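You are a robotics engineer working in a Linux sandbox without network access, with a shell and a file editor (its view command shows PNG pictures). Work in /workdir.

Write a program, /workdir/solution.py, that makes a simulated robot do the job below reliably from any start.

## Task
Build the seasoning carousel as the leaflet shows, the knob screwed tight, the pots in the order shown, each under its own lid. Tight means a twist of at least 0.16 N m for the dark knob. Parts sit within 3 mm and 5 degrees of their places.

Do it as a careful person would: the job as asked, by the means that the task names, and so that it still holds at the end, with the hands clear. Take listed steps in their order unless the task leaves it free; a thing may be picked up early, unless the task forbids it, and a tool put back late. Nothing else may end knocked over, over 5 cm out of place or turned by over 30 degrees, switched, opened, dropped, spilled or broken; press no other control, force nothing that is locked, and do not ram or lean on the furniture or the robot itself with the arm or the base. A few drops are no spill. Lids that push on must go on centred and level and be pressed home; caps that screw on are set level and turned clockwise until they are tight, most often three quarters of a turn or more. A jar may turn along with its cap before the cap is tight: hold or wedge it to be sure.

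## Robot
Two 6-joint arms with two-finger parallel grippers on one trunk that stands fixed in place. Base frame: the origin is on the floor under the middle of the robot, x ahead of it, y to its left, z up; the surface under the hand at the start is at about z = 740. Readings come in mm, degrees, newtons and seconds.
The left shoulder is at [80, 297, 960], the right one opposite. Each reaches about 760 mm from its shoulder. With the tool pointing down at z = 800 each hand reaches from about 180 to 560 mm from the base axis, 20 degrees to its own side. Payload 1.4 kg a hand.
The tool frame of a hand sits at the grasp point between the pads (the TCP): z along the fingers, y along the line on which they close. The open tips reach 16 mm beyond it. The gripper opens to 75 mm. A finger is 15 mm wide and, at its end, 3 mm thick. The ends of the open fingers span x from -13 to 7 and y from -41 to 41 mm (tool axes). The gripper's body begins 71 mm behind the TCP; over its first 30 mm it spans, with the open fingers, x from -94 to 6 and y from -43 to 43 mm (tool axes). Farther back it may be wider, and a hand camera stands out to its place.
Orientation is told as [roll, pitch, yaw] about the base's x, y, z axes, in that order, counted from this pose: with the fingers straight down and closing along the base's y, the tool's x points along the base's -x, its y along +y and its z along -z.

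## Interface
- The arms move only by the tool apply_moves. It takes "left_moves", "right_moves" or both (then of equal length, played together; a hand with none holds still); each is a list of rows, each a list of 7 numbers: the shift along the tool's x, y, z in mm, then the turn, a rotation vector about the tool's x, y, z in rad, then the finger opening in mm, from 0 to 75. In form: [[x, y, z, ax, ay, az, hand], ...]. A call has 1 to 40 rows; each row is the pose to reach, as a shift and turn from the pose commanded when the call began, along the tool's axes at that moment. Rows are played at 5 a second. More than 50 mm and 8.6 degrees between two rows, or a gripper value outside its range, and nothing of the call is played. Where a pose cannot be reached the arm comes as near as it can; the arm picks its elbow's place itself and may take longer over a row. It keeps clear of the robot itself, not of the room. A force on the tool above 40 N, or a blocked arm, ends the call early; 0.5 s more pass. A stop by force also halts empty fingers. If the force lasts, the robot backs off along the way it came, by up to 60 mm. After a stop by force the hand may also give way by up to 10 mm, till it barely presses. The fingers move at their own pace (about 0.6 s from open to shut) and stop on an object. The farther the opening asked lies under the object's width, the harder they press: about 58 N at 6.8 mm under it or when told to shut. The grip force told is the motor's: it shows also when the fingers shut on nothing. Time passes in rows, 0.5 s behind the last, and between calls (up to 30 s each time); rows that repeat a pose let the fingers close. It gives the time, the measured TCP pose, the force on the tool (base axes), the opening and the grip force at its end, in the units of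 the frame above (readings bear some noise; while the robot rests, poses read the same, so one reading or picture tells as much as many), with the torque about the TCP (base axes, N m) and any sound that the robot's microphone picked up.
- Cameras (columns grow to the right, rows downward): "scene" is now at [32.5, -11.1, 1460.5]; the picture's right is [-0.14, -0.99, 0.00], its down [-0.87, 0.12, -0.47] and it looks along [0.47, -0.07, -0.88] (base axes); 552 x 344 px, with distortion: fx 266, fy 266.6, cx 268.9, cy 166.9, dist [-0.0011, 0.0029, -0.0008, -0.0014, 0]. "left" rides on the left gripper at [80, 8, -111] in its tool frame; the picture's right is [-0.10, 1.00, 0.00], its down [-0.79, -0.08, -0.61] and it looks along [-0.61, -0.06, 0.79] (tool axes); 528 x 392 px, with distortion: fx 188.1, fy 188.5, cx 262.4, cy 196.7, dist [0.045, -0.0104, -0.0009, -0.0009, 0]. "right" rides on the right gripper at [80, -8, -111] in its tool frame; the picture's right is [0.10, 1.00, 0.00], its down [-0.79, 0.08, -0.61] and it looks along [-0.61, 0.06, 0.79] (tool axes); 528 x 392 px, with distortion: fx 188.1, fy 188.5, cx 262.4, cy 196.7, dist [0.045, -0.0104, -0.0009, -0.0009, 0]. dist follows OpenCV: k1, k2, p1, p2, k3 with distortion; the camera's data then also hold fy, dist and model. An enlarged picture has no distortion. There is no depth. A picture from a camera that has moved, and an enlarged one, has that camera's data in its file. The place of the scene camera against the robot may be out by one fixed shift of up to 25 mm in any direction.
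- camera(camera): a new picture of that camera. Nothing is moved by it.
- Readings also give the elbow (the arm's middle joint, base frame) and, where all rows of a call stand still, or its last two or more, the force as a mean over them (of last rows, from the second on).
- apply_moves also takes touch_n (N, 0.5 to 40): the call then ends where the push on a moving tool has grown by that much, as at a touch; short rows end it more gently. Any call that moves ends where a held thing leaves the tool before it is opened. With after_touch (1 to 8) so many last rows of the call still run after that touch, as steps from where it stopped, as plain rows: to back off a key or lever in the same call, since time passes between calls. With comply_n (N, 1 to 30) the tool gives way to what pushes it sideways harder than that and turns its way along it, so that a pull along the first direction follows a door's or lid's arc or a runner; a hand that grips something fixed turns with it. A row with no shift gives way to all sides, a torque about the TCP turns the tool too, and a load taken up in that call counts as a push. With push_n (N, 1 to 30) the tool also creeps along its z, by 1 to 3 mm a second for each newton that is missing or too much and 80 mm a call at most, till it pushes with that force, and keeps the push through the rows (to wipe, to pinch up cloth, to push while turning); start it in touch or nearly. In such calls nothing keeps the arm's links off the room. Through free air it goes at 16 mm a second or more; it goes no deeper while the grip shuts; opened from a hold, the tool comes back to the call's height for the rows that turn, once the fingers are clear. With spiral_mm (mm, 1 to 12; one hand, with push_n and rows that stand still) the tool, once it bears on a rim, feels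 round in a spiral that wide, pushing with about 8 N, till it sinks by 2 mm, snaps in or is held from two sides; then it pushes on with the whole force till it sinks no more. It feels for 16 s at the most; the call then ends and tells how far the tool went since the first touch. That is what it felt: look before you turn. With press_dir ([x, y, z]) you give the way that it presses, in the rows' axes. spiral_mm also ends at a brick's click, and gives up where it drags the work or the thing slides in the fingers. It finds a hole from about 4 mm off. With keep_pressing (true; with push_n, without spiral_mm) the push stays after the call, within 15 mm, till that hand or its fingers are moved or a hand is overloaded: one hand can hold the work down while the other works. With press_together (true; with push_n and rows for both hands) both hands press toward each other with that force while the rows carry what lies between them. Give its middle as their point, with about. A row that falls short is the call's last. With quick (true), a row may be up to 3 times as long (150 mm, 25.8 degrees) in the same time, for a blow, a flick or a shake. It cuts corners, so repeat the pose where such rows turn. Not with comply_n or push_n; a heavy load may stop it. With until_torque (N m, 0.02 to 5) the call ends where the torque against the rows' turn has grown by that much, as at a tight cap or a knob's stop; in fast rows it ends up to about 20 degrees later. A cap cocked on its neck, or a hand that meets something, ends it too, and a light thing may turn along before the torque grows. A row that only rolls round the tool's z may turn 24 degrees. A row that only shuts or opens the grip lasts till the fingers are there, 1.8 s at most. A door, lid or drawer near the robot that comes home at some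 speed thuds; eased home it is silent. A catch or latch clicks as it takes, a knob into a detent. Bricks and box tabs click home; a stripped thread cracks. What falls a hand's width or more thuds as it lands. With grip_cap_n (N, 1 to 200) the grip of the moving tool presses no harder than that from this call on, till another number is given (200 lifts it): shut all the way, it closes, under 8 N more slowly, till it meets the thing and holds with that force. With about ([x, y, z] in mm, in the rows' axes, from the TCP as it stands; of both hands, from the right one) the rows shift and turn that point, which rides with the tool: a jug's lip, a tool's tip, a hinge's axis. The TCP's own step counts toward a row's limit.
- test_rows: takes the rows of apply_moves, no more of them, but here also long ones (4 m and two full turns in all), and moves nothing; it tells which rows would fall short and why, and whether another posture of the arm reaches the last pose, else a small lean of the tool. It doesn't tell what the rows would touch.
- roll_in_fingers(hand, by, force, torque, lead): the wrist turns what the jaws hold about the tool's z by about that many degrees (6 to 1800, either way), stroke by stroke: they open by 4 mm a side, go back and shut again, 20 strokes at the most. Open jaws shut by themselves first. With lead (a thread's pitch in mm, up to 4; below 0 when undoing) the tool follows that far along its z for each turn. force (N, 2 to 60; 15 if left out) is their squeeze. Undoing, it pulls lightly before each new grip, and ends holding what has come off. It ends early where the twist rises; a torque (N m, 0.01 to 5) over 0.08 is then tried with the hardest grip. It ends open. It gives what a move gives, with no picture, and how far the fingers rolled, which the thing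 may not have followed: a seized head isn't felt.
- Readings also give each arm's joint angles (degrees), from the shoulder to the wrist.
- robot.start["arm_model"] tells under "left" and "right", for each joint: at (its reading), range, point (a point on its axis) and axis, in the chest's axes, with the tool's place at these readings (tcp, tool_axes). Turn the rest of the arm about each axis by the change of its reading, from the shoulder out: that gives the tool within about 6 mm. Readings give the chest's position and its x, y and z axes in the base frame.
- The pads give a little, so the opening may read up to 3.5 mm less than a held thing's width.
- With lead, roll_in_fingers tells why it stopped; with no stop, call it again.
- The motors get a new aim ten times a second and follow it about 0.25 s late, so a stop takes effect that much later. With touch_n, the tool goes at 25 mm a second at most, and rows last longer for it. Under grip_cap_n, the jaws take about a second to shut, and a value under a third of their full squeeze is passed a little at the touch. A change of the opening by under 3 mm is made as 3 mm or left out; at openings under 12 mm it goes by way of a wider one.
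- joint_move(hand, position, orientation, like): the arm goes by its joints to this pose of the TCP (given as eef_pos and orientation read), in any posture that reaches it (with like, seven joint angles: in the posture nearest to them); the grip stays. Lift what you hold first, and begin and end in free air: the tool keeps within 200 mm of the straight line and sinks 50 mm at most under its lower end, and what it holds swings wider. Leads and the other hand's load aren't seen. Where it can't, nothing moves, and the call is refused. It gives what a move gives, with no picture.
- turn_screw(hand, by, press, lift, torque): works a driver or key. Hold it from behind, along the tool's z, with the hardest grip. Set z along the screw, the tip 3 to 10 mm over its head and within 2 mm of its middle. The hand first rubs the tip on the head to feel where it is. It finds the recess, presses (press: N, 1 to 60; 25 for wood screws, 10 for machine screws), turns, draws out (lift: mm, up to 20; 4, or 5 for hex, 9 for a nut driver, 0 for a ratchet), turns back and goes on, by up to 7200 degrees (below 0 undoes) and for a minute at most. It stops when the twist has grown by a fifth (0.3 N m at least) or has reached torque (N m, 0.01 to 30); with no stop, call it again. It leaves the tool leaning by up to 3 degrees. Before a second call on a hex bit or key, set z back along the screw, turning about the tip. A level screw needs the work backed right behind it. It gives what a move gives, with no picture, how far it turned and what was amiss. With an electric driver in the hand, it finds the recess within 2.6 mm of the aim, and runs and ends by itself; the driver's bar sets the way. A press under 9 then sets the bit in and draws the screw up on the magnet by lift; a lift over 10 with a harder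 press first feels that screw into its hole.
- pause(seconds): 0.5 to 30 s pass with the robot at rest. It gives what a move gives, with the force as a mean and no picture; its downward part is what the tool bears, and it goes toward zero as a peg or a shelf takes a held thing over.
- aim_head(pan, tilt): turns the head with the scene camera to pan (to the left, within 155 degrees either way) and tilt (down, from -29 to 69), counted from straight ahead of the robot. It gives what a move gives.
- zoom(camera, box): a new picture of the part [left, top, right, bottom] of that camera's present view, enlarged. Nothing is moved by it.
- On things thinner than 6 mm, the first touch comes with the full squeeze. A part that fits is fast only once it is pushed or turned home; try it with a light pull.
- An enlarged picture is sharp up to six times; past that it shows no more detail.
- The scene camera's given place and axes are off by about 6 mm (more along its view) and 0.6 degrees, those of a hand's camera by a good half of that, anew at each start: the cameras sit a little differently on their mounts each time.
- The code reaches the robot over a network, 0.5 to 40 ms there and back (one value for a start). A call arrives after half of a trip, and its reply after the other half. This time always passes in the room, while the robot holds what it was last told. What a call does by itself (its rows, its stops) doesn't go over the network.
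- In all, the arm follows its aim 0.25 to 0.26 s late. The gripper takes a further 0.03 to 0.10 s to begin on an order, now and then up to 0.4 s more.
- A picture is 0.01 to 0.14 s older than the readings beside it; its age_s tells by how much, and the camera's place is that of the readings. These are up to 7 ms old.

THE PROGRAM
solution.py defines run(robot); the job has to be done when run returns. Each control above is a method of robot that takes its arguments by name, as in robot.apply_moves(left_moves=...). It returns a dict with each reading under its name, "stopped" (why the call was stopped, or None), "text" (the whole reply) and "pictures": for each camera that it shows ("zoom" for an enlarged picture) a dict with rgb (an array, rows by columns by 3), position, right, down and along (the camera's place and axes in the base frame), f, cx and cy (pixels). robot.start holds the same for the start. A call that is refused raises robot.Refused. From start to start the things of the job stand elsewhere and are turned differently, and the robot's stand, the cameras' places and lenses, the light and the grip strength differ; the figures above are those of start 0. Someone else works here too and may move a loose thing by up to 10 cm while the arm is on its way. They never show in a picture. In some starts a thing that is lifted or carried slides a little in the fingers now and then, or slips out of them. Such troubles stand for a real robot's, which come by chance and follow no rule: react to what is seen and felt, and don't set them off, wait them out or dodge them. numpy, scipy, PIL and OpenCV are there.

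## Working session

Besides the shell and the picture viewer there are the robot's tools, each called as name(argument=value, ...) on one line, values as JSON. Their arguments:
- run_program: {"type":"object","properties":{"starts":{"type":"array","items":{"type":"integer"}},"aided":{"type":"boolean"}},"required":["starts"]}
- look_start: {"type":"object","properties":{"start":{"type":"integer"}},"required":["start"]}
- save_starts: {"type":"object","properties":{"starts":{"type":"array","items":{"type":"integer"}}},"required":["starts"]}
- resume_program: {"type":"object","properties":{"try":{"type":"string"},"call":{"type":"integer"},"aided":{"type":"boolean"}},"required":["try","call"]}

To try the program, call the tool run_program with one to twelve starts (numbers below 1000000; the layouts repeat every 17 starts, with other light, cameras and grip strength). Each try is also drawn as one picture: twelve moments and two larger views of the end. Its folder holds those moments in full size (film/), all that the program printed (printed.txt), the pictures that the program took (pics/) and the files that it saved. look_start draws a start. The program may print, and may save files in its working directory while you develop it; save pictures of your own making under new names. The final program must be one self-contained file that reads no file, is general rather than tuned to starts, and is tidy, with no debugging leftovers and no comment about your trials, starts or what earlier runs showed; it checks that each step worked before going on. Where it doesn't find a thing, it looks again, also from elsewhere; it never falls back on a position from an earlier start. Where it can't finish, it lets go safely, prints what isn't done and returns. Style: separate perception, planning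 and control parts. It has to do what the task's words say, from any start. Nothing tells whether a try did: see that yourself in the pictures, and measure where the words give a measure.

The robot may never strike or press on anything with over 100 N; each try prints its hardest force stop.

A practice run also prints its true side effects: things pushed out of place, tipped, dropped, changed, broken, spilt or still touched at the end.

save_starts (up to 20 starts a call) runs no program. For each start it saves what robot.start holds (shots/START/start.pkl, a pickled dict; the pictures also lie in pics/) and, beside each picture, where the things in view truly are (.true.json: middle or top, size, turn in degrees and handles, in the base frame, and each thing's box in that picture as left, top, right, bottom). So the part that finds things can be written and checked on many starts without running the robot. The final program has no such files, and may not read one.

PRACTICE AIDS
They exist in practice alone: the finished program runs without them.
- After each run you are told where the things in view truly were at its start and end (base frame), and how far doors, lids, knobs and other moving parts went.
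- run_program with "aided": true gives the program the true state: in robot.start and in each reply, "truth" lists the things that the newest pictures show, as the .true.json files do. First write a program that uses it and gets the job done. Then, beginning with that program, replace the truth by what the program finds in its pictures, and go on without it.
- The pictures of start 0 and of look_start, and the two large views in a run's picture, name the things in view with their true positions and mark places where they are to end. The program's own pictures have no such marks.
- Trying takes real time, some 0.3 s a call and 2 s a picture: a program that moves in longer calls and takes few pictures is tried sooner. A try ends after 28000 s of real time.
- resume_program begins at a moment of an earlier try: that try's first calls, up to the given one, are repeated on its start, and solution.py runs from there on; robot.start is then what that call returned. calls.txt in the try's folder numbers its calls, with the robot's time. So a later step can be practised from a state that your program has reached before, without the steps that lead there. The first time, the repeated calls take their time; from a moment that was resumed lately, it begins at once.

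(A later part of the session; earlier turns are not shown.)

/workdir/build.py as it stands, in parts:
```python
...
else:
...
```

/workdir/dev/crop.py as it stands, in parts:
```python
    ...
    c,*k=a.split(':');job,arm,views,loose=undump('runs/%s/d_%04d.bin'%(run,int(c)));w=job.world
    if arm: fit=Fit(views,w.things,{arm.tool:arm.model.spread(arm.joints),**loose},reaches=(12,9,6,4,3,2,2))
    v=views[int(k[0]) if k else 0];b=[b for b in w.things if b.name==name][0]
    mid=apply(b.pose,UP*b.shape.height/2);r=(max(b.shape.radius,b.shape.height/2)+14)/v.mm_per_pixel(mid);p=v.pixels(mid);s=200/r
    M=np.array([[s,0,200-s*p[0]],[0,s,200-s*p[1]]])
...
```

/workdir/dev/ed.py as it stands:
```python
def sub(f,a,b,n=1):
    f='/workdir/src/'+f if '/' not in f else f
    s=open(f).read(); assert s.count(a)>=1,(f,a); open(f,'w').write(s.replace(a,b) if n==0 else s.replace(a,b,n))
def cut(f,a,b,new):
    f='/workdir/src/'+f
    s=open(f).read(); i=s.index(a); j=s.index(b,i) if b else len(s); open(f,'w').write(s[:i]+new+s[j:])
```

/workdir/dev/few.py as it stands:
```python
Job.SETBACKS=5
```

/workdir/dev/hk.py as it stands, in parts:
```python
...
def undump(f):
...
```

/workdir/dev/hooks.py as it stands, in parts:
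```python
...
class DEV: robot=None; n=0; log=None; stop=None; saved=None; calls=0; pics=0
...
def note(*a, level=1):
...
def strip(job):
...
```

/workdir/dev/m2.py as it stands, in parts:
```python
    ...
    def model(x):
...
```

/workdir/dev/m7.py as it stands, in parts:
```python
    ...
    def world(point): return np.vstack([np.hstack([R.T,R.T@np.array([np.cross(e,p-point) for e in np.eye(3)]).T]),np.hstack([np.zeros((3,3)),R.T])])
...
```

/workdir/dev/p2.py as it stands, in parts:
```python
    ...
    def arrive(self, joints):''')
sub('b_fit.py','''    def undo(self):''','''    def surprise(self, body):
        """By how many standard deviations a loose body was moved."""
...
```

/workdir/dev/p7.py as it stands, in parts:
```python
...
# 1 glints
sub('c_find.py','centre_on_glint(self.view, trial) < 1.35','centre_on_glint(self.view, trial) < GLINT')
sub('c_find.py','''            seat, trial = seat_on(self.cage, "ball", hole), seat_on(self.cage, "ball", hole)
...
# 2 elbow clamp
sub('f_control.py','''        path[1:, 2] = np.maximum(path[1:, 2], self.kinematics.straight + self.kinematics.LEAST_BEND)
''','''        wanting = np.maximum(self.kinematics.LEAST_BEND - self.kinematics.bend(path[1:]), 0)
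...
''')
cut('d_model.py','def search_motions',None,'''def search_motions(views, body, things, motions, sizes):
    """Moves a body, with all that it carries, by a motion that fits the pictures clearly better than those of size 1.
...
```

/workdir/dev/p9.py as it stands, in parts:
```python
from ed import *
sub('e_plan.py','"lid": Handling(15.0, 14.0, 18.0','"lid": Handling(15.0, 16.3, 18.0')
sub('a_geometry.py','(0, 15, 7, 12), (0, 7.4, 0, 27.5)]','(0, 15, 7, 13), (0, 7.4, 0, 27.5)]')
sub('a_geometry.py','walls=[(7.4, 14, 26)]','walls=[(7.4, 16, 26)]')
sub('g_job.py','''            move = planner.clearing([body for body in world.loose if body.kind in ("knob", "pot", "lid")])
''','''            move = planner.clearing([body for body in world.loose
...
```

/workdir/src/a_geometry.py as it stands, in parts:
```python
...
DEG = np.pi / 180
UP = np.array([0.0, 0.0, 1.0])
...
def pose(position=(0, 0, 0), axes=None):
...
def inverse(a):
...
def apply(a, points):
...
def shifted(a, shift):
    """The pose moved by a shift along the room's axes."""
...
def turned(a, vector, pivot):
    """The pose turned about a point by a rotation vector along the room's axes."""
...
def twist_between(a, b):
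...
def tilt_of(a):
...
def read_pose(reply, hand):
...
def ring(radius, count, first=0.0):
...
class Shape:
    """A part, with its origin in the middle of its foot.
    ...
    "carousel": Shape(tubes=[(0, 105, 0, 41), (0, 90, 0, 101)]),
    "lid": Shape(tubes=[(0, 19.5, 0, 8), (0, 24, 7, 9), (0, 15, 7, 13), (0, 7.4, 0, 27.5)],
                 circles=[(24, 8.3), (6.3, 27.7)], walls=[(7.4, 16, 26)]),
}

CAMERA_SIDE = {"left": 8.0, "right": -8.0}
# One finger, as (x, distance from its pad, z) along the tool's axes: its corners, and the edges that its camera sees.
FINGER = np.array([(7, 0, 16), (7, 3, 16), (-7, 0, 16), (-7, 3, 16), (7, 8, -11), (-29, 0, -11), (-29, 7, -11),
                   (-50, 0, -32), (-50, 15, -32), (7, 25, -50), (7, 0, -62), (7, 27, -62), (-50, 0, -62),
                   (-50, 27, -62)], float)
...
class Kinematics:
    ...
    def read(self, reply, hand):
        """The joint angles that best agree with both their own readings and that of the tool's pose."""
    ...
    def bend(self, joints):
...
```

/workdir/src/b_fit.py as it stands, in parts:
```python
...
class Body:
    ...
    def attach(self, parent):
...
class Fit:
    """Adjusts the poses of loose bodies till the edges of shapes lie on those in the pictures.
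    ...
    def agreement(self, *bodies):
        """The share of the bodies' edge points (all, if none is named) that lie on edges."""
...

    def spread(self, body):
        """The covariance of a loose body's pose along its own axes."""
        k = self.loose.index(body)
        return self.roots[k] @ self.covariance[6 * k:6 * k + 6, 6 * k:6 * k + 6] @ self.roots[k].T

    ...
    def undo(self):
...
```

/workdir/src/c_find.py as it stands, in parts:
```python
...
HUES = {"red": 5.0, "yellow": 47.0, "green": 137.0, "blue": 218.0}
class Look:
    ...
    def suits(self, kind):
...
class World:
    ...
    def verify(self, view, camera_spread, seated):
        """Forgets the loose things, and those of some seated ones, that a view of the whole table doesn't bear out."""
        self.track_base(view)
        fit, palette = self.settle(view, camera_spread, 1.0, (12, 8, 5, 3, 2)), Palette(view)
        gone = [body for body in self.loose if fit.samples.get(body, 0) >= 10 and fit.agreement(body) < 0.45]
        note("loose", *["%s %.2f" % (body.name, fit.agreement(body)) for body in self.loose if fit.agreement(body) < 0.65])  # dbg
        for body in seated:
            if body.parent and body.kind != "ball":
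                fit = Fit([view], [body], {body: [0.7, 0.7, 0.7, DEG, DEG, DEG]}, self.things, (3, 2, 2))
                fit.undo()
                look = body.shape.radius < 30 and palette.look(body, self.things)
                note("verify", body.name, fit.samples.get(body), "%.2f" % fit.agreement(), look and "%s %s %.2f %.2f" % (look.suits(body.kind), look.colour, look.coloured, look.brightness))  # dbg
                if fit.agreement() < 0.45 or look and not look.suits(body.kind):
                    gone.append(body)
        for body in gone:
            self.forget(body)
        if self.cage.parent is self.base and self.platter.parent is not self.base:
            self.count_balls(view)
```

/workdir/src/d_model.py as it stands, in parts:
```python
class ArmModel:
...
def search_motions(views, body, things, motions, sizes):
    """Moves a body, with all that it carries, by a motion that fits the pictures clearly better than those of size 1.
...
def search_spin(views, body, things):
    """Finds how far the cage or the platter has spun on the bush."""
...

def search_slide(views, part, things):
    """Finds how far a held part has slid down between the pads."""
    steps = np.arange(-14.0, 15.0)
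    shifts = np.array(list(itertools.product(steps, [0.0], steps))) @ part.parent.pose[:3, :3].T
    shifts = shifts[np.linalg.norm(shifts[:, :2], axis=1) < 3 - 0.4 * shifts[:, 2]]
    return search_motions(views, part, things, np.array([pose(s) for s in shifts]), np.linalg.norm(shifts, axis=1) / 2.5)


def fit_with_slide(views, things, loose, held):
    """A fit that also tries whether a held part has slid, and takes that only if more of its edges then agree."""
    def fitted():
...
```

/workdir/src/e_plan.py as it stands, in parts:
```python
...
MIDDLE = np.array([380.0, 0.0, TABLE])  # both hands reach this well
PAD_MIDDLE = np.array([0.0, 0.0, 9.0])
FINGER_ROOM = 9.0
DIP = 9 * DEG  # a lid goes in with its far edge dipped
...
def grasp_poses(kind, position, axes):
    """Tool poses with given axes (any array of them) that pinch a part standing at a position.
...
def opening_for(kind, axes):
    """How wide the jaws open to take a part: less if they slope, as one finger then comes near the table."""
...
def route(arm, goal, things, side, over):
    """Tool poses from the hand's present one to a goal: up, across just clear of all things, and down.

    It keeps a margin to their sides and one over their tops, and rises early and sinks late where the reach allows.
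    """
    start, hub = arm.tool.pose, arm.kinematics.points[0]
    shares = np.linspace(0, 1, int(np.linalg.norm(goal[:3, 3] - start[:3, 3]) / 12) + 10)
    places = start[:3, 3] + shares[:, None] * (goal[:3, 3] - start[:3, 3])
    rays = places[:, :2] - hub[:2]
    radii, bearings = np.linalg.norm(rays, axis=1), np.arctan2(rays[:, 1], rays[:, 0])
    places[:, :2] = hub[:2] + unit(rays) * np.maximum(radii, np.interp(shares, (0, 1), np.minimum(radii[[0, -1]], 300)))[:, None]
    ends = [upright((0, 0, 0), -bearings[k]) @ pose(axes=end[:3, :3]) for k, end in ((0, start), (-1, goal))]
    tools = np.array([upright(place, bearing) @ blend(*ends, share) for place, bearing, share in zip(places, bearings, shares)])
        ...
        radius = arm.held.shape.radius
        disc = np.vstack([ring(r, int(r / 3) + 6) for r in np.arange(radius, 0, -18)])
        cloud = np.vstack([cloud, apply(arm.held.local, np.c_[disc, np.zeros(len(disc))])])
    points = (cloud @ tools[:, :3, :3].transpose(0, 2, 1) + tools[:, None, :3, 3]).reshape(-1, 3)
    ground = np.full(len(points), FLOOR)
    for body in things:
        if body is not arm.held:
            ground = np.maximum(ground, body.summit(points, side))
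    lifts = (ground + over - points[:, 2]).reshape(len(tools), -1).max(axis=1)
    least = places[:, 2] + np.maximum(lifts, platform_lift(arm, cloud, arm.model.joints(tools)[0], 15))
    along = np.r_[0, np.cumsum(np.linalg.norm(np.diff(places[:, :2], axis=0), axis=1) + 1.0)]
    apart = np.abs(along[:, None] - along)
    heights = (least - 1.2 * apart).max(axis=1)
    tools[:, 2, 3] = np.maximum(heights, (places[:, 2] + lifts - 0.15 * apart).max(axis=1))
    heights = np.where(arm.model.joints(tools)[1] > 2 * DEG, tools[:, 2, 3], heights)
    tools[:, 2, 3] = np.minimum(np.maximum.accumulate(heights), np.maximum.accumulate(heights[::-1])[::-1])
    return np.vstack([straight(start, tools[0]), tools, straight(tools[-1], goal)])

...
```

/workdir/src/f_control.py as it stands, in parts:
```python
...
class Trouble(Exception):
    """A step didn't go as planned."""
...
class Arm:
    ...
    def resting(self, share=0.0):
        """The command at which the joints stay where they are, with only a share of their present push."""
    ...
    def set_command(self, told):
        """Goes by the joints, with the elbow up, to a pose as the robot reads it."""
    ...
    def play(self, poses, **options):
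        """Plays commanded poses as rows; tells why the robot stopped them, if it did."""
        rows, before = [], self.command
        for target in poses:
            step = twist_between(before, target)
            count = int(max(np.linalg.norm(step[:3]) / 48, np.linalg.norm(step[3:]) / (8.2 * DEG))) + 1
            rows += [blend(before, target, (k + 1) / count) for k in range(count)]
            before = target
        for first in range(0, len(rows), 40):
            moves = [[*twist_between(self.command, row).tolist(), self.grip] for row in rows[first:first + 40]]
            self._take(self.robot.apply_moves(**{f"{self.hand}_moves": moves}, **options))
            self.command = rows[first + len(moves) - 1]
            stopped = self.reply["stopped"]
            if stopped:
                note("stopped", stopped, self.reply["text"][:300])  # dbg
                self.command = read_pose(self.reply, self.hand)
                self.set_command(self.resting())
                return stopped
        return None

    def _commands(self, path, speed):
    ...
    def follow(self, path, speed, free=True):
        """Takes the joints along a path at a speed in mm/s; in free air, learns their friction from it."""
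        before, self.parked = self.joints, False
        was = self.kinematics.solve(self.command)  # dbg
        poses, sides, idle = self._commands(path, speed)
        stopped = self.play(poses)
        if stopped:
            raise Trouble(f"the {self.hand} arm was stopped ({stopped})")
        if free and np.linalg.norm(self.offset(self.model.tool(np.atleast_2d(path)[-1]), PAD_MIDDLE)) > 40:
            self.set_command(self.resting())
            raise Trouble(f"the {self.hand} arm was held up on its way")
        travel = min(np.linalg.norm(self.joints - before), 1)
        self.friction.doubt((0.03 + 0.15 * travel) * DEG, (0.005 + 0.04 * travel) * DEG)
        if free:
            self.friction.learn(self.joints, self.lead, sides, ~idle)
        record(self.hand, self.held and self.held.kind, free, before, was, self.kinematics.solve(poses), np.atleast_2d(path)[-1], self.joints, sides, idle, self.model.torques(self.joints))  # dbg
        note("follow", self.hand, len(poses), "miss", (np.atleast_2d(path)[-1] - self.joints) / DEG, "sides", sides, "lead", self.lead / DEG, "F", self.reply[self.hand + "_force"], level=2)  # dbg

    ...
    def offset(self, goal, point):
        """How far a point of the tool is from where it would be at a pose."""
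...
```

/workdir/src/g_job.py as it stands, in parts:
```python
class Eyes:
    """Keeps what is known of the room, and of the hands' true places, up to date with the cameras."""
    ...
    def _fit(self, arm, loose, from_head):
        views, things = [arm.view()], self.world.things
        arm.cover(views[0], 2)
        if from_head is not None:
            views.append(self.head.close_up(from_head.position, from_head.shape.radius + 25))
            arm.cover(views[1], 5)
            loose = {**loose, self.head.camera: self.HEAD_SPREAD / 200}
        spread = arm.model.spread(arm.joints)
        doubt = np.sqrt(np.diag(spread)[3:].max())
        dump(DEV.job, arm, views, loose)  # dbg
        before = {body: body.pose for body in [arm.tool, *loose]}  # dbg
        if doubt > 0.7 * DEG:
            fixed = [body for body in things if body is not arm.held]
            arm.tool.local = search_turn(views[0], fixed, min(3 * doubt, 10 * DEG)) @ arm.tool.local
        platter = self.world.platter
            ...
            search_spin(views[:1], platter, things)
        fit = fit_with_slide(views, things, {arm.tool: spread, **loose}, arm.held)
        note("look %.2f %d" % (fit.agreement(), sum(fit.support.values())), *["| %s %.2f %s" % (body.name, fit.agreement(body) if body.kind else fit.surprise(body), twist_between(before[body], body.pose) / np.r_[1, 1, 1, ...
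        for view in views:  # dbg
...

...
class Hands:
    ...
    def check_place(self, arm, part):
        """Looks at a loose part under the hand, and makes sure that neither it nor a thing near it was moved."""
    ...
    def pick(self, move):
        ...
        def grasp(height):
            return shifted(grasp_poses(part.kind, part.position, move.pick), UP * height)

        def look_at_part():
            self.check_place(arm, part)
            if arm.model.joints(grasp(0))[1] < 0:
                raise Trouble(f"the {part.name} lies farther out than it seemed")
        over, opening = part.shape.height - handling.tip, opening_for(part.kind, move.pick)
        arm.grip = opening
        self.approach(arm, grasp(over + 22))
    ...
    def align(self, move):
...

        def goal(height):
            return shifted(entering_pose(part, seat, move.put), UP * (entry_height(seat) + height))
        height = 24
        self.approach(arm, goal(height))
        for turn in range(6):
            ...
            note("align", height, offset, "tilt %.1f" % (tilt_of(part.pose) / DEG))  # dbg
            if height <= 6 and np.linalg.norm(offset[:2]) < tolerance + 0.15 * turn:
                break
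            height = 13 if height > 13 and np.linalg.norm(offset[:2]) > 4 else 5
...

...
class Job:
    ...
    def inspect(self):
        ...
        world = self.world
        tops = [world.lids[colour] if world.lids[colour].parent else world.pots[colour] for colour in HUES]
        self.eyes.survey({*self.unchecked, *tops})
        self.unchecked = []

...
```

```bash
cd /workdir; cp -r src src_bak_1830; cd dev; cat > p10.py <<'E'
from ed import *
sub('a_geometry.py','''    "lid": Shape(tubes=[(0, 19.5, 0, 8), (0, 24, 7, 9), (0, 15, 7, 13), (0, 7.4, 0, 27.5)],
                 circles=[(24, 8.3), (6.3, 27.7)], walls=[(7.4, 16, 26)]),''','''    "lid": Shape(tubes=[(0, 18.5, 0, 8), (0, 24, 7, 9), (0, 15, 7, 13), (0, 7.4, 0, 27.5)],
                 circles=[(17, 0.3), (24, 8.3), (6.5, 27.7)], walls=[(18.5, 2, 7), (7.4, 16, 26)]),''')
sub('a_geometry.py','''CAMERA_SIDE = {''','''PAD_MIDDLE = np.array([0.0, 0.0, 9.0])
CAMERA_SIDE = {''')
sub('e_plan.py','''PAD_MIDDLE = np.array([0.0, 0.0, 9.0])
''','')
cut('d_model.py','def search_slide(',None,'''def search_slip(views, part, things):
    """Finds how far a held part has slid down and swung between the pads."""
    tool, size, steps = part.parent.pose, max(part.shape.radius, part.shape.height), np.arange(-14.0, 15.0)
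    shifts = np.array(list(itertools.product(steps, [0.0], steps))) @ tool[:3, :3].T
    shifts = shifts[np.linalg.norm(shifts[:, :2], axis=1) < 3 - 0.4 * shifts[:, 2]]
    swings = np.zeros(1) if part.shape.sphere else steps[::2] / size
    turns = np.array([turned(np.eye(4), swing * tool[:3, 1], apply(tool, PAD_MIDDLE)) for swing in swings])
    motions = (np.array([pose(shift) for shift in shifts])[:, None] @ turns).reshape(-1, 4, 4)
    sizes = np.hypot(np.linalg.norm(shifts, axis=1)[:, None], swings * size).ravel() / 2.5
    places = motions @ part.pose
    tips = ((apply(tool, FINGER[[0, 2]])[:, None] - places[:, :3, 3]) * places[:, :3, 2]).sum(axis=-1).min(axis=0)
    pinched = (tips < part.shape.height - 2) | (sizes <= 1)
    return search_motions(views, part, things, motions[pinched], sizes[pinched])


def search_cocking(views, part, things):
    """Finds how a pot or a lid leans that has one side up on the rim of its seat."""
    motions, sizes = [np.eye(4)], [0.0]
    for tilt, (x, y) in itertools.product(np.arange(6, 31, 4) * DEG, ring(1, 18)):
        high = np.array([x, y, 0.0])
        tilted = turned(np.eye(4), tilt * np.cross(high, UP), part.position + 7 * UP - 21 * high)
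        for out, up in itertools.product(np.arange(-2, 11, 1.5), np.arange(-4.5, 3.1, 1.5)):
            motions.append(shifted(tilted, out * high + up * UP))
            sizes.append(tilt / (3 * DEG))
    return search_motions(views, part, things, np.array(motions), np.array(sizes))


def fit_with_search(fitted, things, part):
    """Makes a fit, and tries whether a part has slipped in the fingers or sits cocked on its seat.

    That is taken only if more of its edges then agree.
    """
    fit = fitted()
    seated = part in fit.loose and part.parent in things
    if part not in fit.loose or part.parent is None or seated and part.kind not in ("pot", "lid"):
        return fit
    places = {body: body.local for body in fit.loose}
    part.local = fit.start[fit.loose.index(part)]
    if (search_cocking if seated else search_slip)(fit.views, part, things):
        found = part.local
        fit.undo()
        part.local = found
        other = fitted()
        note("slip", "%.0f of %d, %.0f of %d" % (fit.support.get(part, 0), fit.samples.get(part, 0), other.support.get(part, 0), other.samples.get(part, 0)), twist_between(places[part], part.local) / np.r_[1, 1, 1, DEG, DEG, DEG])  # dbg
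        if other.support.get(part, 0) > 1.05 * fit.support.get(part, 0) + 4:
            return other
    for body, local in places.items():
        body.local = local
    return fit
''')
sub('g_job.py','''        fit = fit_with_slide(views, things, {arm.tool: spread, **loose}, arm.held)
''','''        fit = fit_with_search(lambda: Fit(views, things, {arm.tool: spread, **loose}, reaches=(12, 9, 6, 4, 3, 2, 2)),
                              things, arm.held or from_head)
''')
cut('c_find.py','''        for body in seated:
            if body.parent and body.kind != "ball":''','''        for body in gone:''','''        for body in seated:
            if body.parent and body.kind != "ball":
                home, spread = body.local, [0.7, 0.7, 0.7, DEG, DEG, DEG]
                fit = fit_with_search(lambda: Fit([view], [body], {body: spread}, self.things, (3, 2, 2)), self.things, body)
                look = body.shape.radius < 30 and palette.look(body, self.things)
                note("verify", body.name, fit.samples.get(body), "%.2f" % fit.agreement(), "tilt %.1f" % (tilt_of(body.pose) / DEG), look and "%s %s %.2f %.2f" % (look.suits(body.kind), look.colour, look.coloured, look.brightness))  # dbg
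                if fit.agreement() < 0.45 or look and not look.suits(body.kind):
                    gone.append(body)
                elif tilt_of(body.pose) > 5 * DEG:
                    body.attach(None)
                else:
                    body.local = home
''')
# pick
sub('g_job.py','''            return shifted(grasp_poses(part.kind, part.position, move.pick), UP * height)

        def look_at_part():
            self.check_place(arm, part)
            if arm.model.joints(grasp(0))[1] < 0:
                raise Trouble(f"the {part.name} lies farther out than it seemed")
        over, opening = part.shape.height - handling.tip, opening_for(part.kind, move.pick)
''','''            pinched = UP * (handling.tip + 6)
            return shifted(grasp_poses(part.kind, apply(part.pose, pinched) - pinched, move.pick), UP * height)

        def look_at_part():
            self.check_place(arm, part)
            joints, slack = arm.model.joints(grasp(0))
            if slack < 0 or arm.kinematics.bend(joints) < least_bend:
                raise Trouble(f"the {part.name} lies farther out than it seemed")
        least_bend = min(arm.kinematics.bend(arm.model.joints(grasp(0))[0]) - 4 * DEG, 22 * DEG)
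        over, opening = part.shape.height - handling.tip, opening_for(part.kind, move.pick)
''')
sub('g_job.py','''        height = 24
        self.approach''','''        height = 36 if part.shape.radius > 30 and seat.parent else 24
        self.approach''')
sub('e_plan.py','''    lifts = (ground + over - points[:, 2]).reshape(len(tools), -1).max(axis=1)
''','''    lifts = (ground + over - points[:, 2]).reshape(len(tools), -1).max(axis=1) + 0.12 * np.maximum(radii - 520, 0)
''')
sub('e_plan.py','''    It keeps a margin to their sides and one over their tops, and rises early and sinks late where the reach allows.
''','''    It keeps a margin to their sides and one over their tops, which grows where the arm is stretched and less exact.
    It rises early and sinks late where the reach allows.
''')
sub('f_control.py','''            if stopped:
                note("stopped", stopped, self.reply["text"][:300])  # dbg
                self.command = read_pose(self.reply, self.hand)
                self.set_command(self.resting())
                return stopped
        return None
''','''            if stopped or "out of reach" in self.reply["text"]:
                note("stopped", stopped, self.reply["text"][:300])  # dbg
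                self.command = read_pose(self.reply, self.hand)
                self.set_command(self.resting())
            if stopped:
                return stopped
        return None
''')
sub('f_control.py','''        if free:
            self.friction.learn''','''        if free and np.allclose(self.command, poses[-1]):
            self.friction.learn''')
E
python p10.py; cat > t77.py <<'E'
from hk import *
import re
runs=sys.argv[1:]
class L:
    def write(s,x):
        if 'slip' in x: print(cur,x.strip()[12:])
    def flush(s): pass
DEV.log=L();cnt=0;t0=time.time()
for run in [r for p in runs for r in sorted(glob.glob('/workdir/runs/'+p))]:
    for f in sorted(glob.glob(run+'/d_*.bin')):
        job,arm,views,loose=undump(f);w=job.world;cur=f[-26:]
        if arm is None:
            seated=[b for b in [*w.lids.values(),*w.pots.values()] if b.parent and not any(o.parent is b for o in w.things)]
            if seated:
                w.verify(views[0],Eyes.HEAD_SPREAD/100,seated);cnt+=1
                for b in seated:
                    if not b.parent: print(cur,'VERIFY',b.name,b.local is not None and tilt_of(b.pose)/DEG)
            continue
        part=arm.held or next((b for b in loose if b.kind in('pot','lid') and b.parent),None)
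        if part is None: continue
        if w.platter in loose and w.platter.parent is w.base: search_spin(views[:1],w.platter,w.things)
        sp=arm.model.spread(arm.joints)
        fit=fit_with_search(lambda:Fit(views,w.things,{arm.tool:sp,**loose},reaches=(12,9,6,4,3,2,2)),w.things,part);cnt+=1
print(cnt,time.time()-t0)
E
OMP_NUM_THREADS=1 python t77.py '035_start69' '035_start6[367]' > /tmp/a.txt & OMP_NUM_THREADS=1 python t77.py '034_*' > /tmp/b.txt; wait; cat /tmp/a.txt /tmp/b.txt
```

```text
uns/035_start69/d_0667.bin VERIFY red pot 6.740621620628829
uns/035_start69/d_0763.bin VERIFY red lid 10.128281065549384
217 158.3058042526245
321 225.38576674461365
```

```bash
cd /workdir/dev; tail -n +31 tools.py; sed -i 's/^DEV.log=L();/import tools;tools.note=note;DEV.log=L();/' t77.py;  OMP_NUM_THREADS=1 python t77.py '035_start69' '035_start6[367]' '035_start82' > /tmp/a.txt & OMP_NUM_THREADS=1 python t77.py '034_*' > /tmp/b.txt; wait; cat /tmp/a.txt /tmp/b.txt
```

```text
def survey_data(s):
    st,log=pickle.load(open(f'/workdir/runs/{survey_run(s)}/log.pkl','rb'))
    tiles=[r['pictures']['zoom'] for n,k,r in log if n=='zoom' and k['camera']=='scene']
    truth={}
    for n,k,r in log:
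        for t in r.get('truth',[]): truth[(t['name'],tuple(t['centre']))]=t
    return st,log,tiles,list(truth.values())
note=lambda *a,**k:0
uns/035_start69/d_0625.bin p 54 of 66, 52 of 65 [-0.5  -0.04  0.03 -0.16  0.97 -0.04]
uns/035_start69/d_0656.bin p 44 of 65, 45 of 56 [-5.83  3.79  6.09 11.02 14.38  0.53]
uns/035_start69/d_0667.bin p 35 of 56, 53 of 78 [-0.65 -3.11  1.63 -6.18 -0.45 -0.01]
uns/035_start69/d_0667.bin VERIFY red pot 6.740621620628829
uns/035_start69/d_0682.bin p 36 of 63, 73 of 87 [-8.58  0.48  3.94  1.17 19.27 -0.05]
uns/035_start69/d_0685.bin p 37 of 62, 45 of 61 [-6.74  0.39  5.65  0.59 13.07  0.01]
uns/035_start69/d_0690.bin p 37 of 61, 48 of 63 [-6.39  0.43  5.13  0.66 13.76  0.02]
uns/035_start69/d_0702.bin p 56 of 83, 55 of 80 [-3.6   1.    3.56  1.68 13.67 -0.13]
uns/035_start69/d_0763.bin p 19 of 51, 37 of 47 [-1.97  0.59  2.1   2.15  9.55  0.04]
uns/035_start69/d_0763.bin VERIFY red lid 10.128281065549384
uns/035_start63/d_0738.bin p 82 of 88, 82 of 88 [-0.12 -0.01  0.12 -0.43  0.43 -0.04]
uns/035_start66/d_0267.bin p 28 of 32, 30 of 32 [-0.96  0.35  1.18  1.29  3.47  0.01]
uns/035_start66/d_0627.bin p 78 of 82, 78 of 82 [-0.13  0.01 -0.01  0.16  0.39  0.01]
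uns/035_start66/d_0642.bin p 33 of 43, 35 of 41 [ 0.3  -0.35 -0.9  -3.38 -2.62  0.01]
uns/035_start67/d_0694.bin p 58 of 67, 57 of 66 [ 0.07 -0.01  0.18 -0.17 -0.46  0.01]
uns/035_start82/d_0610.bin p 47 of 55, 48 of 56 [ 0.53 -0.56 -0.11 -0.98 -1.16 -0.02]
272 192.63669776916504
uns/034_start55/d_0486.bin p 27 of 37, 39 of 61 [ 4.68 -5.67  3.51 -5.06 -5.79  0.45]
uns/034_start55/d_0635.bin p 57 of 67, 63 of 68 [-0.14  0.26  1.04  3.32  2.94 -0.03]
uns/034_start55/d_0690.bin p 60 of 65, 57 of 67 [ 0.24 -0.14  0.24 -0.79 -0.63 -0.  ]
uns/034_start55/d_0722.bin p 55 of 60, 37 of 54 [  1.68  -1.84   7.56 -17.04 -14.44   0.07]
uns/034_start56/d_0648.bin p 38 of 69, 52 of 71 [ 3.86 -0.64 -0.69  0.15  1.23  0.01]
uns/034_start56/d_0669.bin p 57 of 71, 67 of 73 [ 0.5  -0.16 -2.59  0.9   6.64  0.02]
uns/034_start56/d_0711.bin p 69 of 80, 71 of 80 [-0.07  0.04  0.03 -0.06  0.52 -0.02]
uns/034_start56/d_0742.bin p 85 of 95, 88 of 96 [-0.07 -0.02 -0.   -0.2   0.28 -0.02]
uns/034_start57/d_0651.bin p 39 of 43, 29 of 46 [  4.91  -1.53   0.95  -4.87 -15.06   0.  ]
uns/034_start57/d_0688.bin p 97 of 109, 95 of 109 [ 0.31 -0.19 -0.23 -0.05 -0.85  0.01]
uns/034_start65/d_0687.bin p 24 of 27, 26 of 30 [ 1.9  -0.36 -0.42 -1.33 -7.65  0.  ]
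uns/034_start65/d_0718.bin p 89 of 102, 87 of 103 [ 0.44 -0.13 -0.36  0.35 -1.06  0.02]
uns/034_start92/d_0120.bin p 245 of 319, 252 of 323 [ 0.03 -0.01 -0.02 -0.01 -0.02 -0.  ]
uns/034_start92/d_0385.bin p 51 of 58, 50 of 58 [ 0.64  0.17 -1.22 -0.44  0.48 -0.  ]
uns/034_start92/d_0673.bin p 29 of 36, 30 of 40 [  7.14  -2.42  -1.86  -3.83 -10.75  -0.03]
uns/034_start92/d_0684.bin p 50 of 67, 59 of 64 [-1.56  0.6   0.79  0.15  3.22 -0.04]
uns/034_start92/d_0712.bin p 92 of 99, 92 of 99 [-0.16  0.02  0.05  0.16  0.45  0.03]
uns/034_start92/d_0757.bin p 89 of 101, 90 of 101 [-0.07 -0.03 -0.14 -0.02  0.75  0.01]
321 235.3005187511444
```

```bash
cd /workdir/dev; cat > p11.py <<'E'
from ed import *
sub('d_model.py','''        if other.support.get(part, 0) > 1.05 * fit.support.get(part, 0) + 4:
''','''        if other.votes(part) > fit.votes(part) + 6 + 0.03 * fit.samples.get(part, 0):
''')
sub('d_model.py','''    That is taken only if more of its edges then agree.''','''    That is taken only if its edges then agree clearly better.''')
sub('b_fit.py','''    def spread(self, body):''','''    def votes(self, body):
        """How many more of a body's edge points lie on edges than off them."""
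        return 2 * self.support.get(body, 0) - self.samples.get(body, 0)

    def spread(self, body):''')
sub('g_job.py','''        tops = [world.lids[colour] if world.lids[colour].parent else world.pots[colour] for colour in HUES]
''','''        lids = [lid for lid in world.lids.values() if lid in world.things]
        tops = lids + [pot for pot in world.pots.values()
                       if pot.parent and all(np.linalg.norm((lid.position - pot.position)[:2]) > 20 for lid in lids)]
''')
E
python p11.py; cd ..; python - <<'E'
s=open('dev/crop.py').read()
s=s.replace("    if arm: fit=Fit(views,w.things,{arm.tool:arm.model.spread(arm.joints),**loose},reaches=(12,9,6,4,3,2,2))\n    v=views[int(k[0]) if k else 0];b=[b for b in w.things if b.name==name][0]\n",
"    v=views[int(k[0]) if k else 0];b=[b for b in w.things if b.name==name or name=='.' and (b is arm.held or b in loose and b.shape.radius<30)][-1]\n    if arm: sp=arm.model.spread(arm.joints);fit=fit_with_search(lambda:Fit(views,w.things,{arm.tool:sp,**loose},reaches=(12,9,6,4,3,2,2)),w.things,b)\n")
open('dev/crop.py','w').write(s)
E
python dev/crop.py 035_start69 'red lid' 656:0 656:1 682:0 682:1 702:0 702:1; cp pics/a.png pics/b.png; grep " 486 " runs/034_start55/log.txt | cut -c1-200
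```

```text
 486  770.7 look 0.77 748 |  1.35 [ 0.83  0.39  0.04  0.06  0.07 -0.03] | green pot 0.73 [-2.15  0.94  0.97  0.83 -1.34 -0.26] | platter 0.75 [ 0.3   0.54  0.2  -0.   -0.   -0.26]
 486  770.7 seated green pot [-2.77 -0.98  0.76] tilt 1.6
 486  770.7 TROUBLE the green pot isn't home
```

View /workdir/pics/b.png

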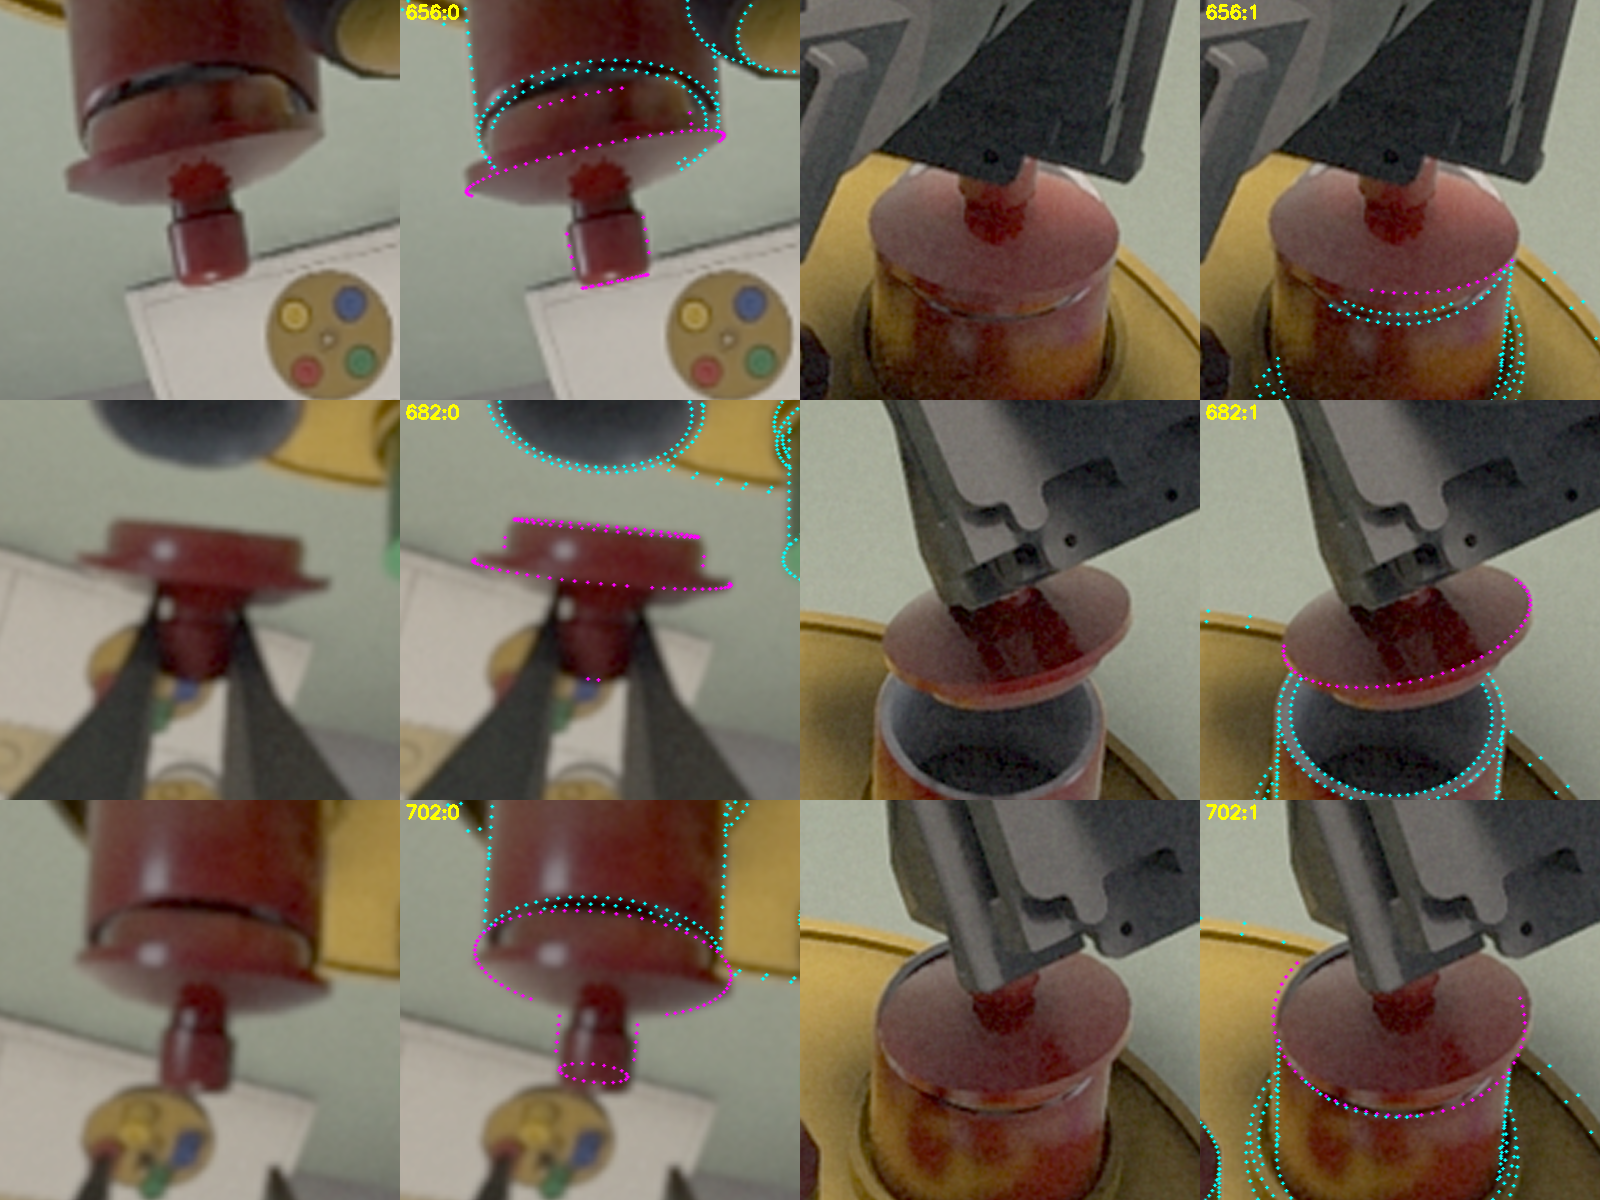

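```bash
cd /workdir/dev; cat > p12.py <<'E'
from ed import *
sub('d_model.py','''        if other.votes(part) > fit.votes(part) + 6 + 0.03 * fit.samples.get(part, 0):
''','''        if other.votes(part, part.parent) > fit.votes(part, part.parent) + 6 + 0.03 * fit.samples.get(part, 0):
''')
sub('d_model.py','''note("slip", "%.0f of %d, %.0f of %d" % (fit.support.get(part, 0), fit.samples.get(part, 0), other.support.get(part, 0), other.samples.get(part, 0)),''','''note("slip", "%.0f -> %.0f of %d" % (fit.votes(part, part.parent), other.votes(part, part.parent), fit.samples.get(part, 0)),''')
sub('b_fit.py','''    def votes(self, body):
        """How many more of a body's edge points lie on edges than off them."""
        return 2 * self.support.get(body, 0) - self.samples.get(body, 0)
''','''    def votes(self, *bodies):
        """How many more of the bodies' edge points lie on edges than off them."""
        return sum(2 * self.support.get(body, 0) - self.samples.get(body, 0) for body in bodies)
''')
sub('c_find.py','''Fit([view], [body], {body: spread}, self.things, (3, 2, 2)), self.things, body)''','''Fit([view], [body, body.parent], {body: spread}, self.things, (3, 2, 2)), self.things, body)''')
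sub('c_find.py','''"%.2f" % fit.agreement(), "tilt''','''"%.2f" % fit.agreement(body), "tilt''')
sub('c_find.py','''                if fit.agreement() < 0.45 or look and not look.suits(body.kind):''','''                if fit.agreement(body) < 0.45 or look and not look.suits(body.kind):''')
E
python p12.py; sed -i 's/x.strip()\[12:\]/x.strip()[9:]/' t77.py; OMP_NUM_THREADS=1 python t77.py '035_*' > /tmp/a.txt & OMP_NUM_THREADS=1 python t77.py '034_*' > /tmp/b.txt; wait; cat /tmp/a.txt /tmp/b.txt
```

```text
ns/035_start109/d_0346.bin slip 11 -> -0 of 26 [ 11.22   9.33   3.18  16.89 -20.45   0.05]
ns/035_start109/d_0774.bin slip 97 -> 100 of 101 [ 0.29 -0.31 -0.28 -0.32 -0.74  0.01]
uns/035_start63/d_0738.bin slip 129 -> 130 of 88 [-0.12 -0.01  0.12 -0.43  0.43 -0.04]
uns/035_start66/d_0267.bin slip 24 -> 28 of 32 [-0.96  0.35  1.18  1.29  3.47  0.01]
uns/035_start66/d_0627.bin slip 107 -> 106 of 82 [-0.13  0.01 -0.01  0.16  0.39  0.01]
uns/035_start66/d_0642.bin slip 24 -> 29 of 43 [ 0.3  -0.35 -0.9  -3.38 -2.62  0.01]
uns/035_start67/d_0694.bin slip 49 -> 48 of 67 [ 0.07 -0.01  0.18 -0.17 -0.46  0.01]
uns/035_start69/d_0625.bin slip 78 -> 79 of 66 [-0.5  -0.04  0.03 -0.16  0.97 -0.04]
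uns/035_start69/d_0656.bin slip 64 -> 105 of 65 [-5.83  3.79  6.09 11.02 14.38  0.53]
uns/035_start69/d_0667.bin slip 292 -> 304 of 56 [-0.65 -3.11  1.63 -6.18 -0.45 -0.01]
uns/035_start69/d_0667.bin VERIFY red pot 6.740621620628829
uns/035_start69/d_0682.bin slip 10 -> 59 of 63 [-8.58  0.48  3.94  1.17 19.27 -0.05]
uns/035_start69/d_0685.bin slip 11 -> 29 of 62 [-6.74  0.39  5.65  0.59 13.07  0.01]
uns/035_start69/d_0690.bin slip 13 -> 33 of 61 [-6.39  0.43  5.13  0.66 13.76  0.02]
uns/035_start69/d_0702.bin slip 79 -> 110 of 83 [-3.6   1.    3.56  1.68 13.67 -0.13]
uns/035_start69/d_0763.bin slip -3 -> 45 of 51 [-1.97  0.59  2.1   2.15  9.55  0.04]
uns/035_start69/d_0763.bin VERIFY red lid 10.12828106554913
uns/035_start82/d_0610.bin slip 39 -> 40 of 55 [ 0.53 -0.56 -0.11 -0.98 -1.16 -0.02]
328 226.0171604156494
uns/034_start55/d_0486.bin slip 318 -> 321 of 37 [ 4.68 -5.67  3.51 -5.06 -5.79  0.45]
uns/034_start55/d_0635.bin slip 46 -> 58 of 67 [-0.14  0.26  1.04  3.32  2.94 -0.03]
uns/034_start55/d_0690.bin slip 55 -> 47 of 65 [ 0.24 -0.14  0.24 -0.79 -0.63 -0.  ]
uns/034_start55/d_0722.bin slip 50 -> 20 of 60 [  1.68  -1.84   7.56 -17.04 -14.44   0.07]
uns/034_start56/d_0648.bin slip 7 -> 33 of 69 [ 3.86 -0.64 -0.69  0.15  1.23  0.01]
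uns/034_start56/d_0669.bin slip 43 -> 60 of 71 [ 0.5  -0.16 -2.59  0.9   6.64  0.02]
uns/034_start56/d_0711.bin slip 90 -> 95 of 80 [-0.07  0.04  0.03 -0.06  0.52 -0.02]
uns/034_start56/d_0742.bin slip 118 -> 122 of 95 [-0.07 -0.02 -0.   -0.2   0.28 -0.02]
uns/034_start57/d_0651.bin slip 34 -> 12 of 43 [  4.91  -1.53   0.95  -4.87 -15.06   0.  ]
uns/034_start57/d_0688.bin slip 132 -> 130 of 109 [ 0.31 -0.19 -0.23 -0.05 -0.85  0.01]
uns/034_start65/d_0687.bin slip 20 -> 21 of 27 [ 1.9  -0.36 -0.42 -1.33 -7.65  0.  ]
uns/034_start65/d_0718.bin slip 124 -> 120 of 102 [ 0.44 -0.13 -0.36  0.35 -1.06  0.02]
uns/034_start92/d_0120.bin slip 172 -> 182 of 319 [ 0.03 -0.01 -0.02 -0.01 -0.02 -0.  ]
uns/034_start92/d_0385.bin slip 43 -> 41 of 58 [ 0.64  0.17 -1.22 -0.44  0.48 -0.  ]
uns/034_start92/d_0673.bin slip 22 -> 20 of 36 [  7.14  -2.42  -1.86  -3.83 -10.75  -0.03]
uns/034_start92/d_0684.bin slip 69 -> 91 of 67 [-1.56  0.6   0.79  0.15  3.22 -0.04]
uns/034_start92/d_0712.bin slip 105 -> 105 of 99 [-0.16  0.02  0.05  0.16  0.45  0.03]
uns/034_start92/d_0757.bin slip 116 -> 118 of 101 [-0.07 -0.03 -0.14 -0.02  0.75  0.01]
321 230.67820405960083
```

```bash
cd /workdir; ls runs/035_start69/c_07*; python build.py from=runs/035_start69/c_0752.bin extra=dev/few.py
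```

```text
runs/035_start69/c_0702.bin
runs/035_start69/c_0729.bin
runs/035_start69/c_0752.bin
runs/035_start69/c_0763.bin
2347 lines
```

resume_program(try="035_start69", call=752)

```text
start 69: the program ran to its end; ended at 1164 s after 53 calls; force stops 0; side effects: none; picture: runs/038_start69/film.png
truly, at the start (base frame, mm): brass bush middle [489.0, 136.0, 766.0], turned 113.0 degrees; ball cage middle [674.0, 195.0, 752.0], turned -92.0 degrees; steel ball middle [373.0, 156.0, 750.0], turned -81.0 degrees; steel ball middle [343.0, 293.0, 750.0], turned -86.0 degrees; steel ball middle [424.0, 152.0, 750.0], turned -87.0 degrees; steel ball middle [341.0, 96.0, 750.0], turned -18.0 degrees; steel ball middle [749.0, 347.0, 750.0], turned 50.0 degrees; steel ball middle [419.0, 112.0, 750.0], turned 52.0 degrees; steel ball middle [374.0, 35.0, 750.0], turned 83.0 degrees; steel ball middle [488.0, 469.0, 750.0], turned 171.0 degrees; gold platter middle [685.0, -150.0, 756.0], turned -90.0 degrees; red pot middle [311.0, -58.0, 761.0], turned -131.0 degrees; red lid middle [697.0, 29.0, 754.0], turned -44.0 degrees; green pot middle [421.0, -132.0, 761.0], turned -13.0 degrees; green lid middle [518.0, -314.0, 754.0], turned 170.0 degrees; blue pot middle [450.0, -266.0, 761.0], turned -4.0 degrees
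truly, at the end (base frame, mm): brass bush middle [505.0, 0.0, 778.0], turned 105.0 degrees; ball cage middle [504.0, 0.0, 768.0], turned -120.0 degrees; steel ball middle [554.0, -29.0, 762.0], turned -96.0 degrees; steel ball middle [453.0, 29.0, 762.0], turned -115.0 degrees; steel ball middle [489.0, 57.0, 762.0], turned -72.0 degrees; steel ball middle [475.0, -50.0, 762.0], turned -37.0 degrees; steel ball middle [520.0, -56.0, 762.0], turned 25.0 degrees; steel ball middle [448.0, -15.0, 762.0], turned 79.0 degrees; steel ball middle [533.0, 51.0, 762.0], turned 121.0 degrees; gold platter middle [505.0, 0.0, 788.0], turned -92.0 degrees; red pot middle [551.0, -48.0, 799.0], turned -145.0 degrees; red lid middle [550.0, -49.0, 827.0], turned -12.0 degrees; green pot middle [553.0, 46.0, 799.0], turned 1.0 degrees; green lid middle [554.0, 46.0, 827.0], turned -161.0 degrees; blue pot middle [459.0, 48.0, 799.0], turned 38.0 degrees; blue lid middle [458.0, 48.0, 827.0], turned -121.0 degrees
calls 805 pics 32 cpu 17
```

```bash
cd /workdir; grep -v "^#" runs/038_start69/log.txt | cut -c1-200
```

```text
 763 1116.0 loose
 763 1116.0 verify blue lid 53 0.91 tilt 0.2 True blue 0.83 1.09
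 763 1116.0 verify yellow lid 53 0.92 tilt 0.5 True yellow 0.91 1.51
 763 1116.0 verify green lid 51 0.92 tilt 0.6 True green 0.82 0.99
 763 1116.0 searched red lid 0.66 0.45 3.3
 763 1116.0 slip 4 -> 38 of 51 [-1.94  0.65  2.09  2.2   9.63  0.05]
 763 1116.0 verify red lid 47 0.74 tilt 10.3 True red 0.94 1.18
 763 1116.0 survey, lost [] missing []
 763 1116.0 MOVE red lid right cost 0.7 20/42 20/42 [549.85 -43.64 815.73] -> [551.53 -42.8  813.44]
 766 1125.0 look 0.70 957 |  1.13 [-0.07 -0.85  0.19 -0.07 -0.05  0.07] | red lid 0.77 [-1.52  0.57 -0.29 -0.1   0.02  0.53]
 769 1127.5 look 0.70 942 |  0.68 [-0.09 -0.19  0.03 -0.04 -0.05  0.01] | red lid 0.61 [-0.21  0.14 -0.04 -0.08  0.02  0.45]
 772 1132.4 grasp off [ 0.71  0.04 -1.48]
 773 1133.5 width 13.6 48.2 [ 0.93  0.13 -1.35]
 776 1135.1 look 0.75 975 |  0.56 [-0.09 -0.32  0.05 -0.02 -0.04  0.02] | red lid 0.75 [-2.62  0.32  0.98 -0.12 -0.05 -0.  ] | red pot 0.83 [-0.79 -0.67  0.02 -0.14  0.07 -0.84] | platter 0.72 [-0.33 
 776 1135.1 align 24 [-2.33 -0.96  2.7 ] tilt 9.1
 781 1140.4 searched red lid 0.63 0.52 1.8
 781 1140.4 slip 18 -> 24 of 43 [-1.29  0.27  1.42  1.79  7.33  0.02]
 781 1140.4 look 0.74 954 |  0.70 [ 0.01  0.07  0.07 -0.06 -0.04 -0.05] | red lid 0.71 [ 0.17  0.08 -0.18 -0.03 -0.11  0.08] | red pot 0.75 [ 0.05 -0.05  0.1  -0.06  0.02  0.04] | platter 0.76 [-0.05 
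 781 1140.4 align 5 [-1.38 -0.49 -2.49] tilt 9.3
 786 1145.8 searched red lid 0.67 0.54 1.8
 786 1145.8 slip 22 -> 32 of 42 [-0.74  0.11  0.82  1.87  7.67  0.02]
 786 1145.8 look 0.74 949 |  1.05 [ 0.57 -0.16  0.22 -0.03 -0.01 -0.04] | red lid 0.84 [-1.2   0.11  0.6   1.87  7.69  0.06] | red pot 0.78 [-0.07 -0.03  0.09 -0.04  0.01 -0.05] | platter 0.76 [-0.09 
 786 1145.8 align 5 [-0.74 -0.93 -0.79] tilt 16.6
 787 1150.2 dipped [-1.24  1.64  0.96] [5.9, 2.1, -1.5]
 788 1151.7 forward [2.29 0.95 3.4 ] [-5.1, -2.4, 1.2]
 789 1153.7 lower to -2.0: 0.6 [1.08 1.35] [4.2, 3.1, -2.1]
 794 1157.1 searched red lid 0.45 0.39 2.0
 794 1157.1 slip 25 -> 25 of 39 [ 0.88 -0.1   0.13 -0.   -1.23 -0.01]
 794 1157.1 look 0.69 758 |  1.20 [ 0.41 -0.56  0.49  0.1   0.09 -0.  ] | red lid 0.72 [ 0.75 -0.53 -1.47 -1.04 -2.99  1.1 ] | red pot 0.57 [ 0.63  0.9   0.09  0.12 -0.03  1.1 ] | platter 0.75 [-0.22 
 794 1157.1 seated red lid [ 0.14 -0.7  -1.55] tilt 3.2
 805 1163.9 loose
 805 1163.9 verify blue lid 53 0.89 tilt 0.2 True blue 0.83 1.09
 805 1163.9 verify yellow lid 54 0.93 tilt 0.5 True yellow 0.91 1.51
 805 1163.9 verify green lid 51 0.86 tilt 0.5 True green 0.82 0.99
 805 1163.9 verify red lid 51 0.89 tilt 0.3 True red 0.90 1.21
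 805 1163.9 survey, lost [] missing []
```

```bash
cd /workdir/dev; cat > p13.py <<'E'
from ed import *
sub('g_job.py','''            if height <= 6 and np.linalg.norm(offset[:2]) < tolerance + 0.15 * turn:
''','''            askew = 0.0 if part.shape.sphere else tilt_of(inverse(goal(height) @ part.local) @ part.pose)
            if height <= 6 and np.linalg.norm(offset[:2]) < tolerance + 0.15 * turn and askew < (2.5 + 0.5 * turn) * DEG:
''')
E
python p13.py; cd ..; python build.py extra=dev/few.py
```

```text
2347 lines
```

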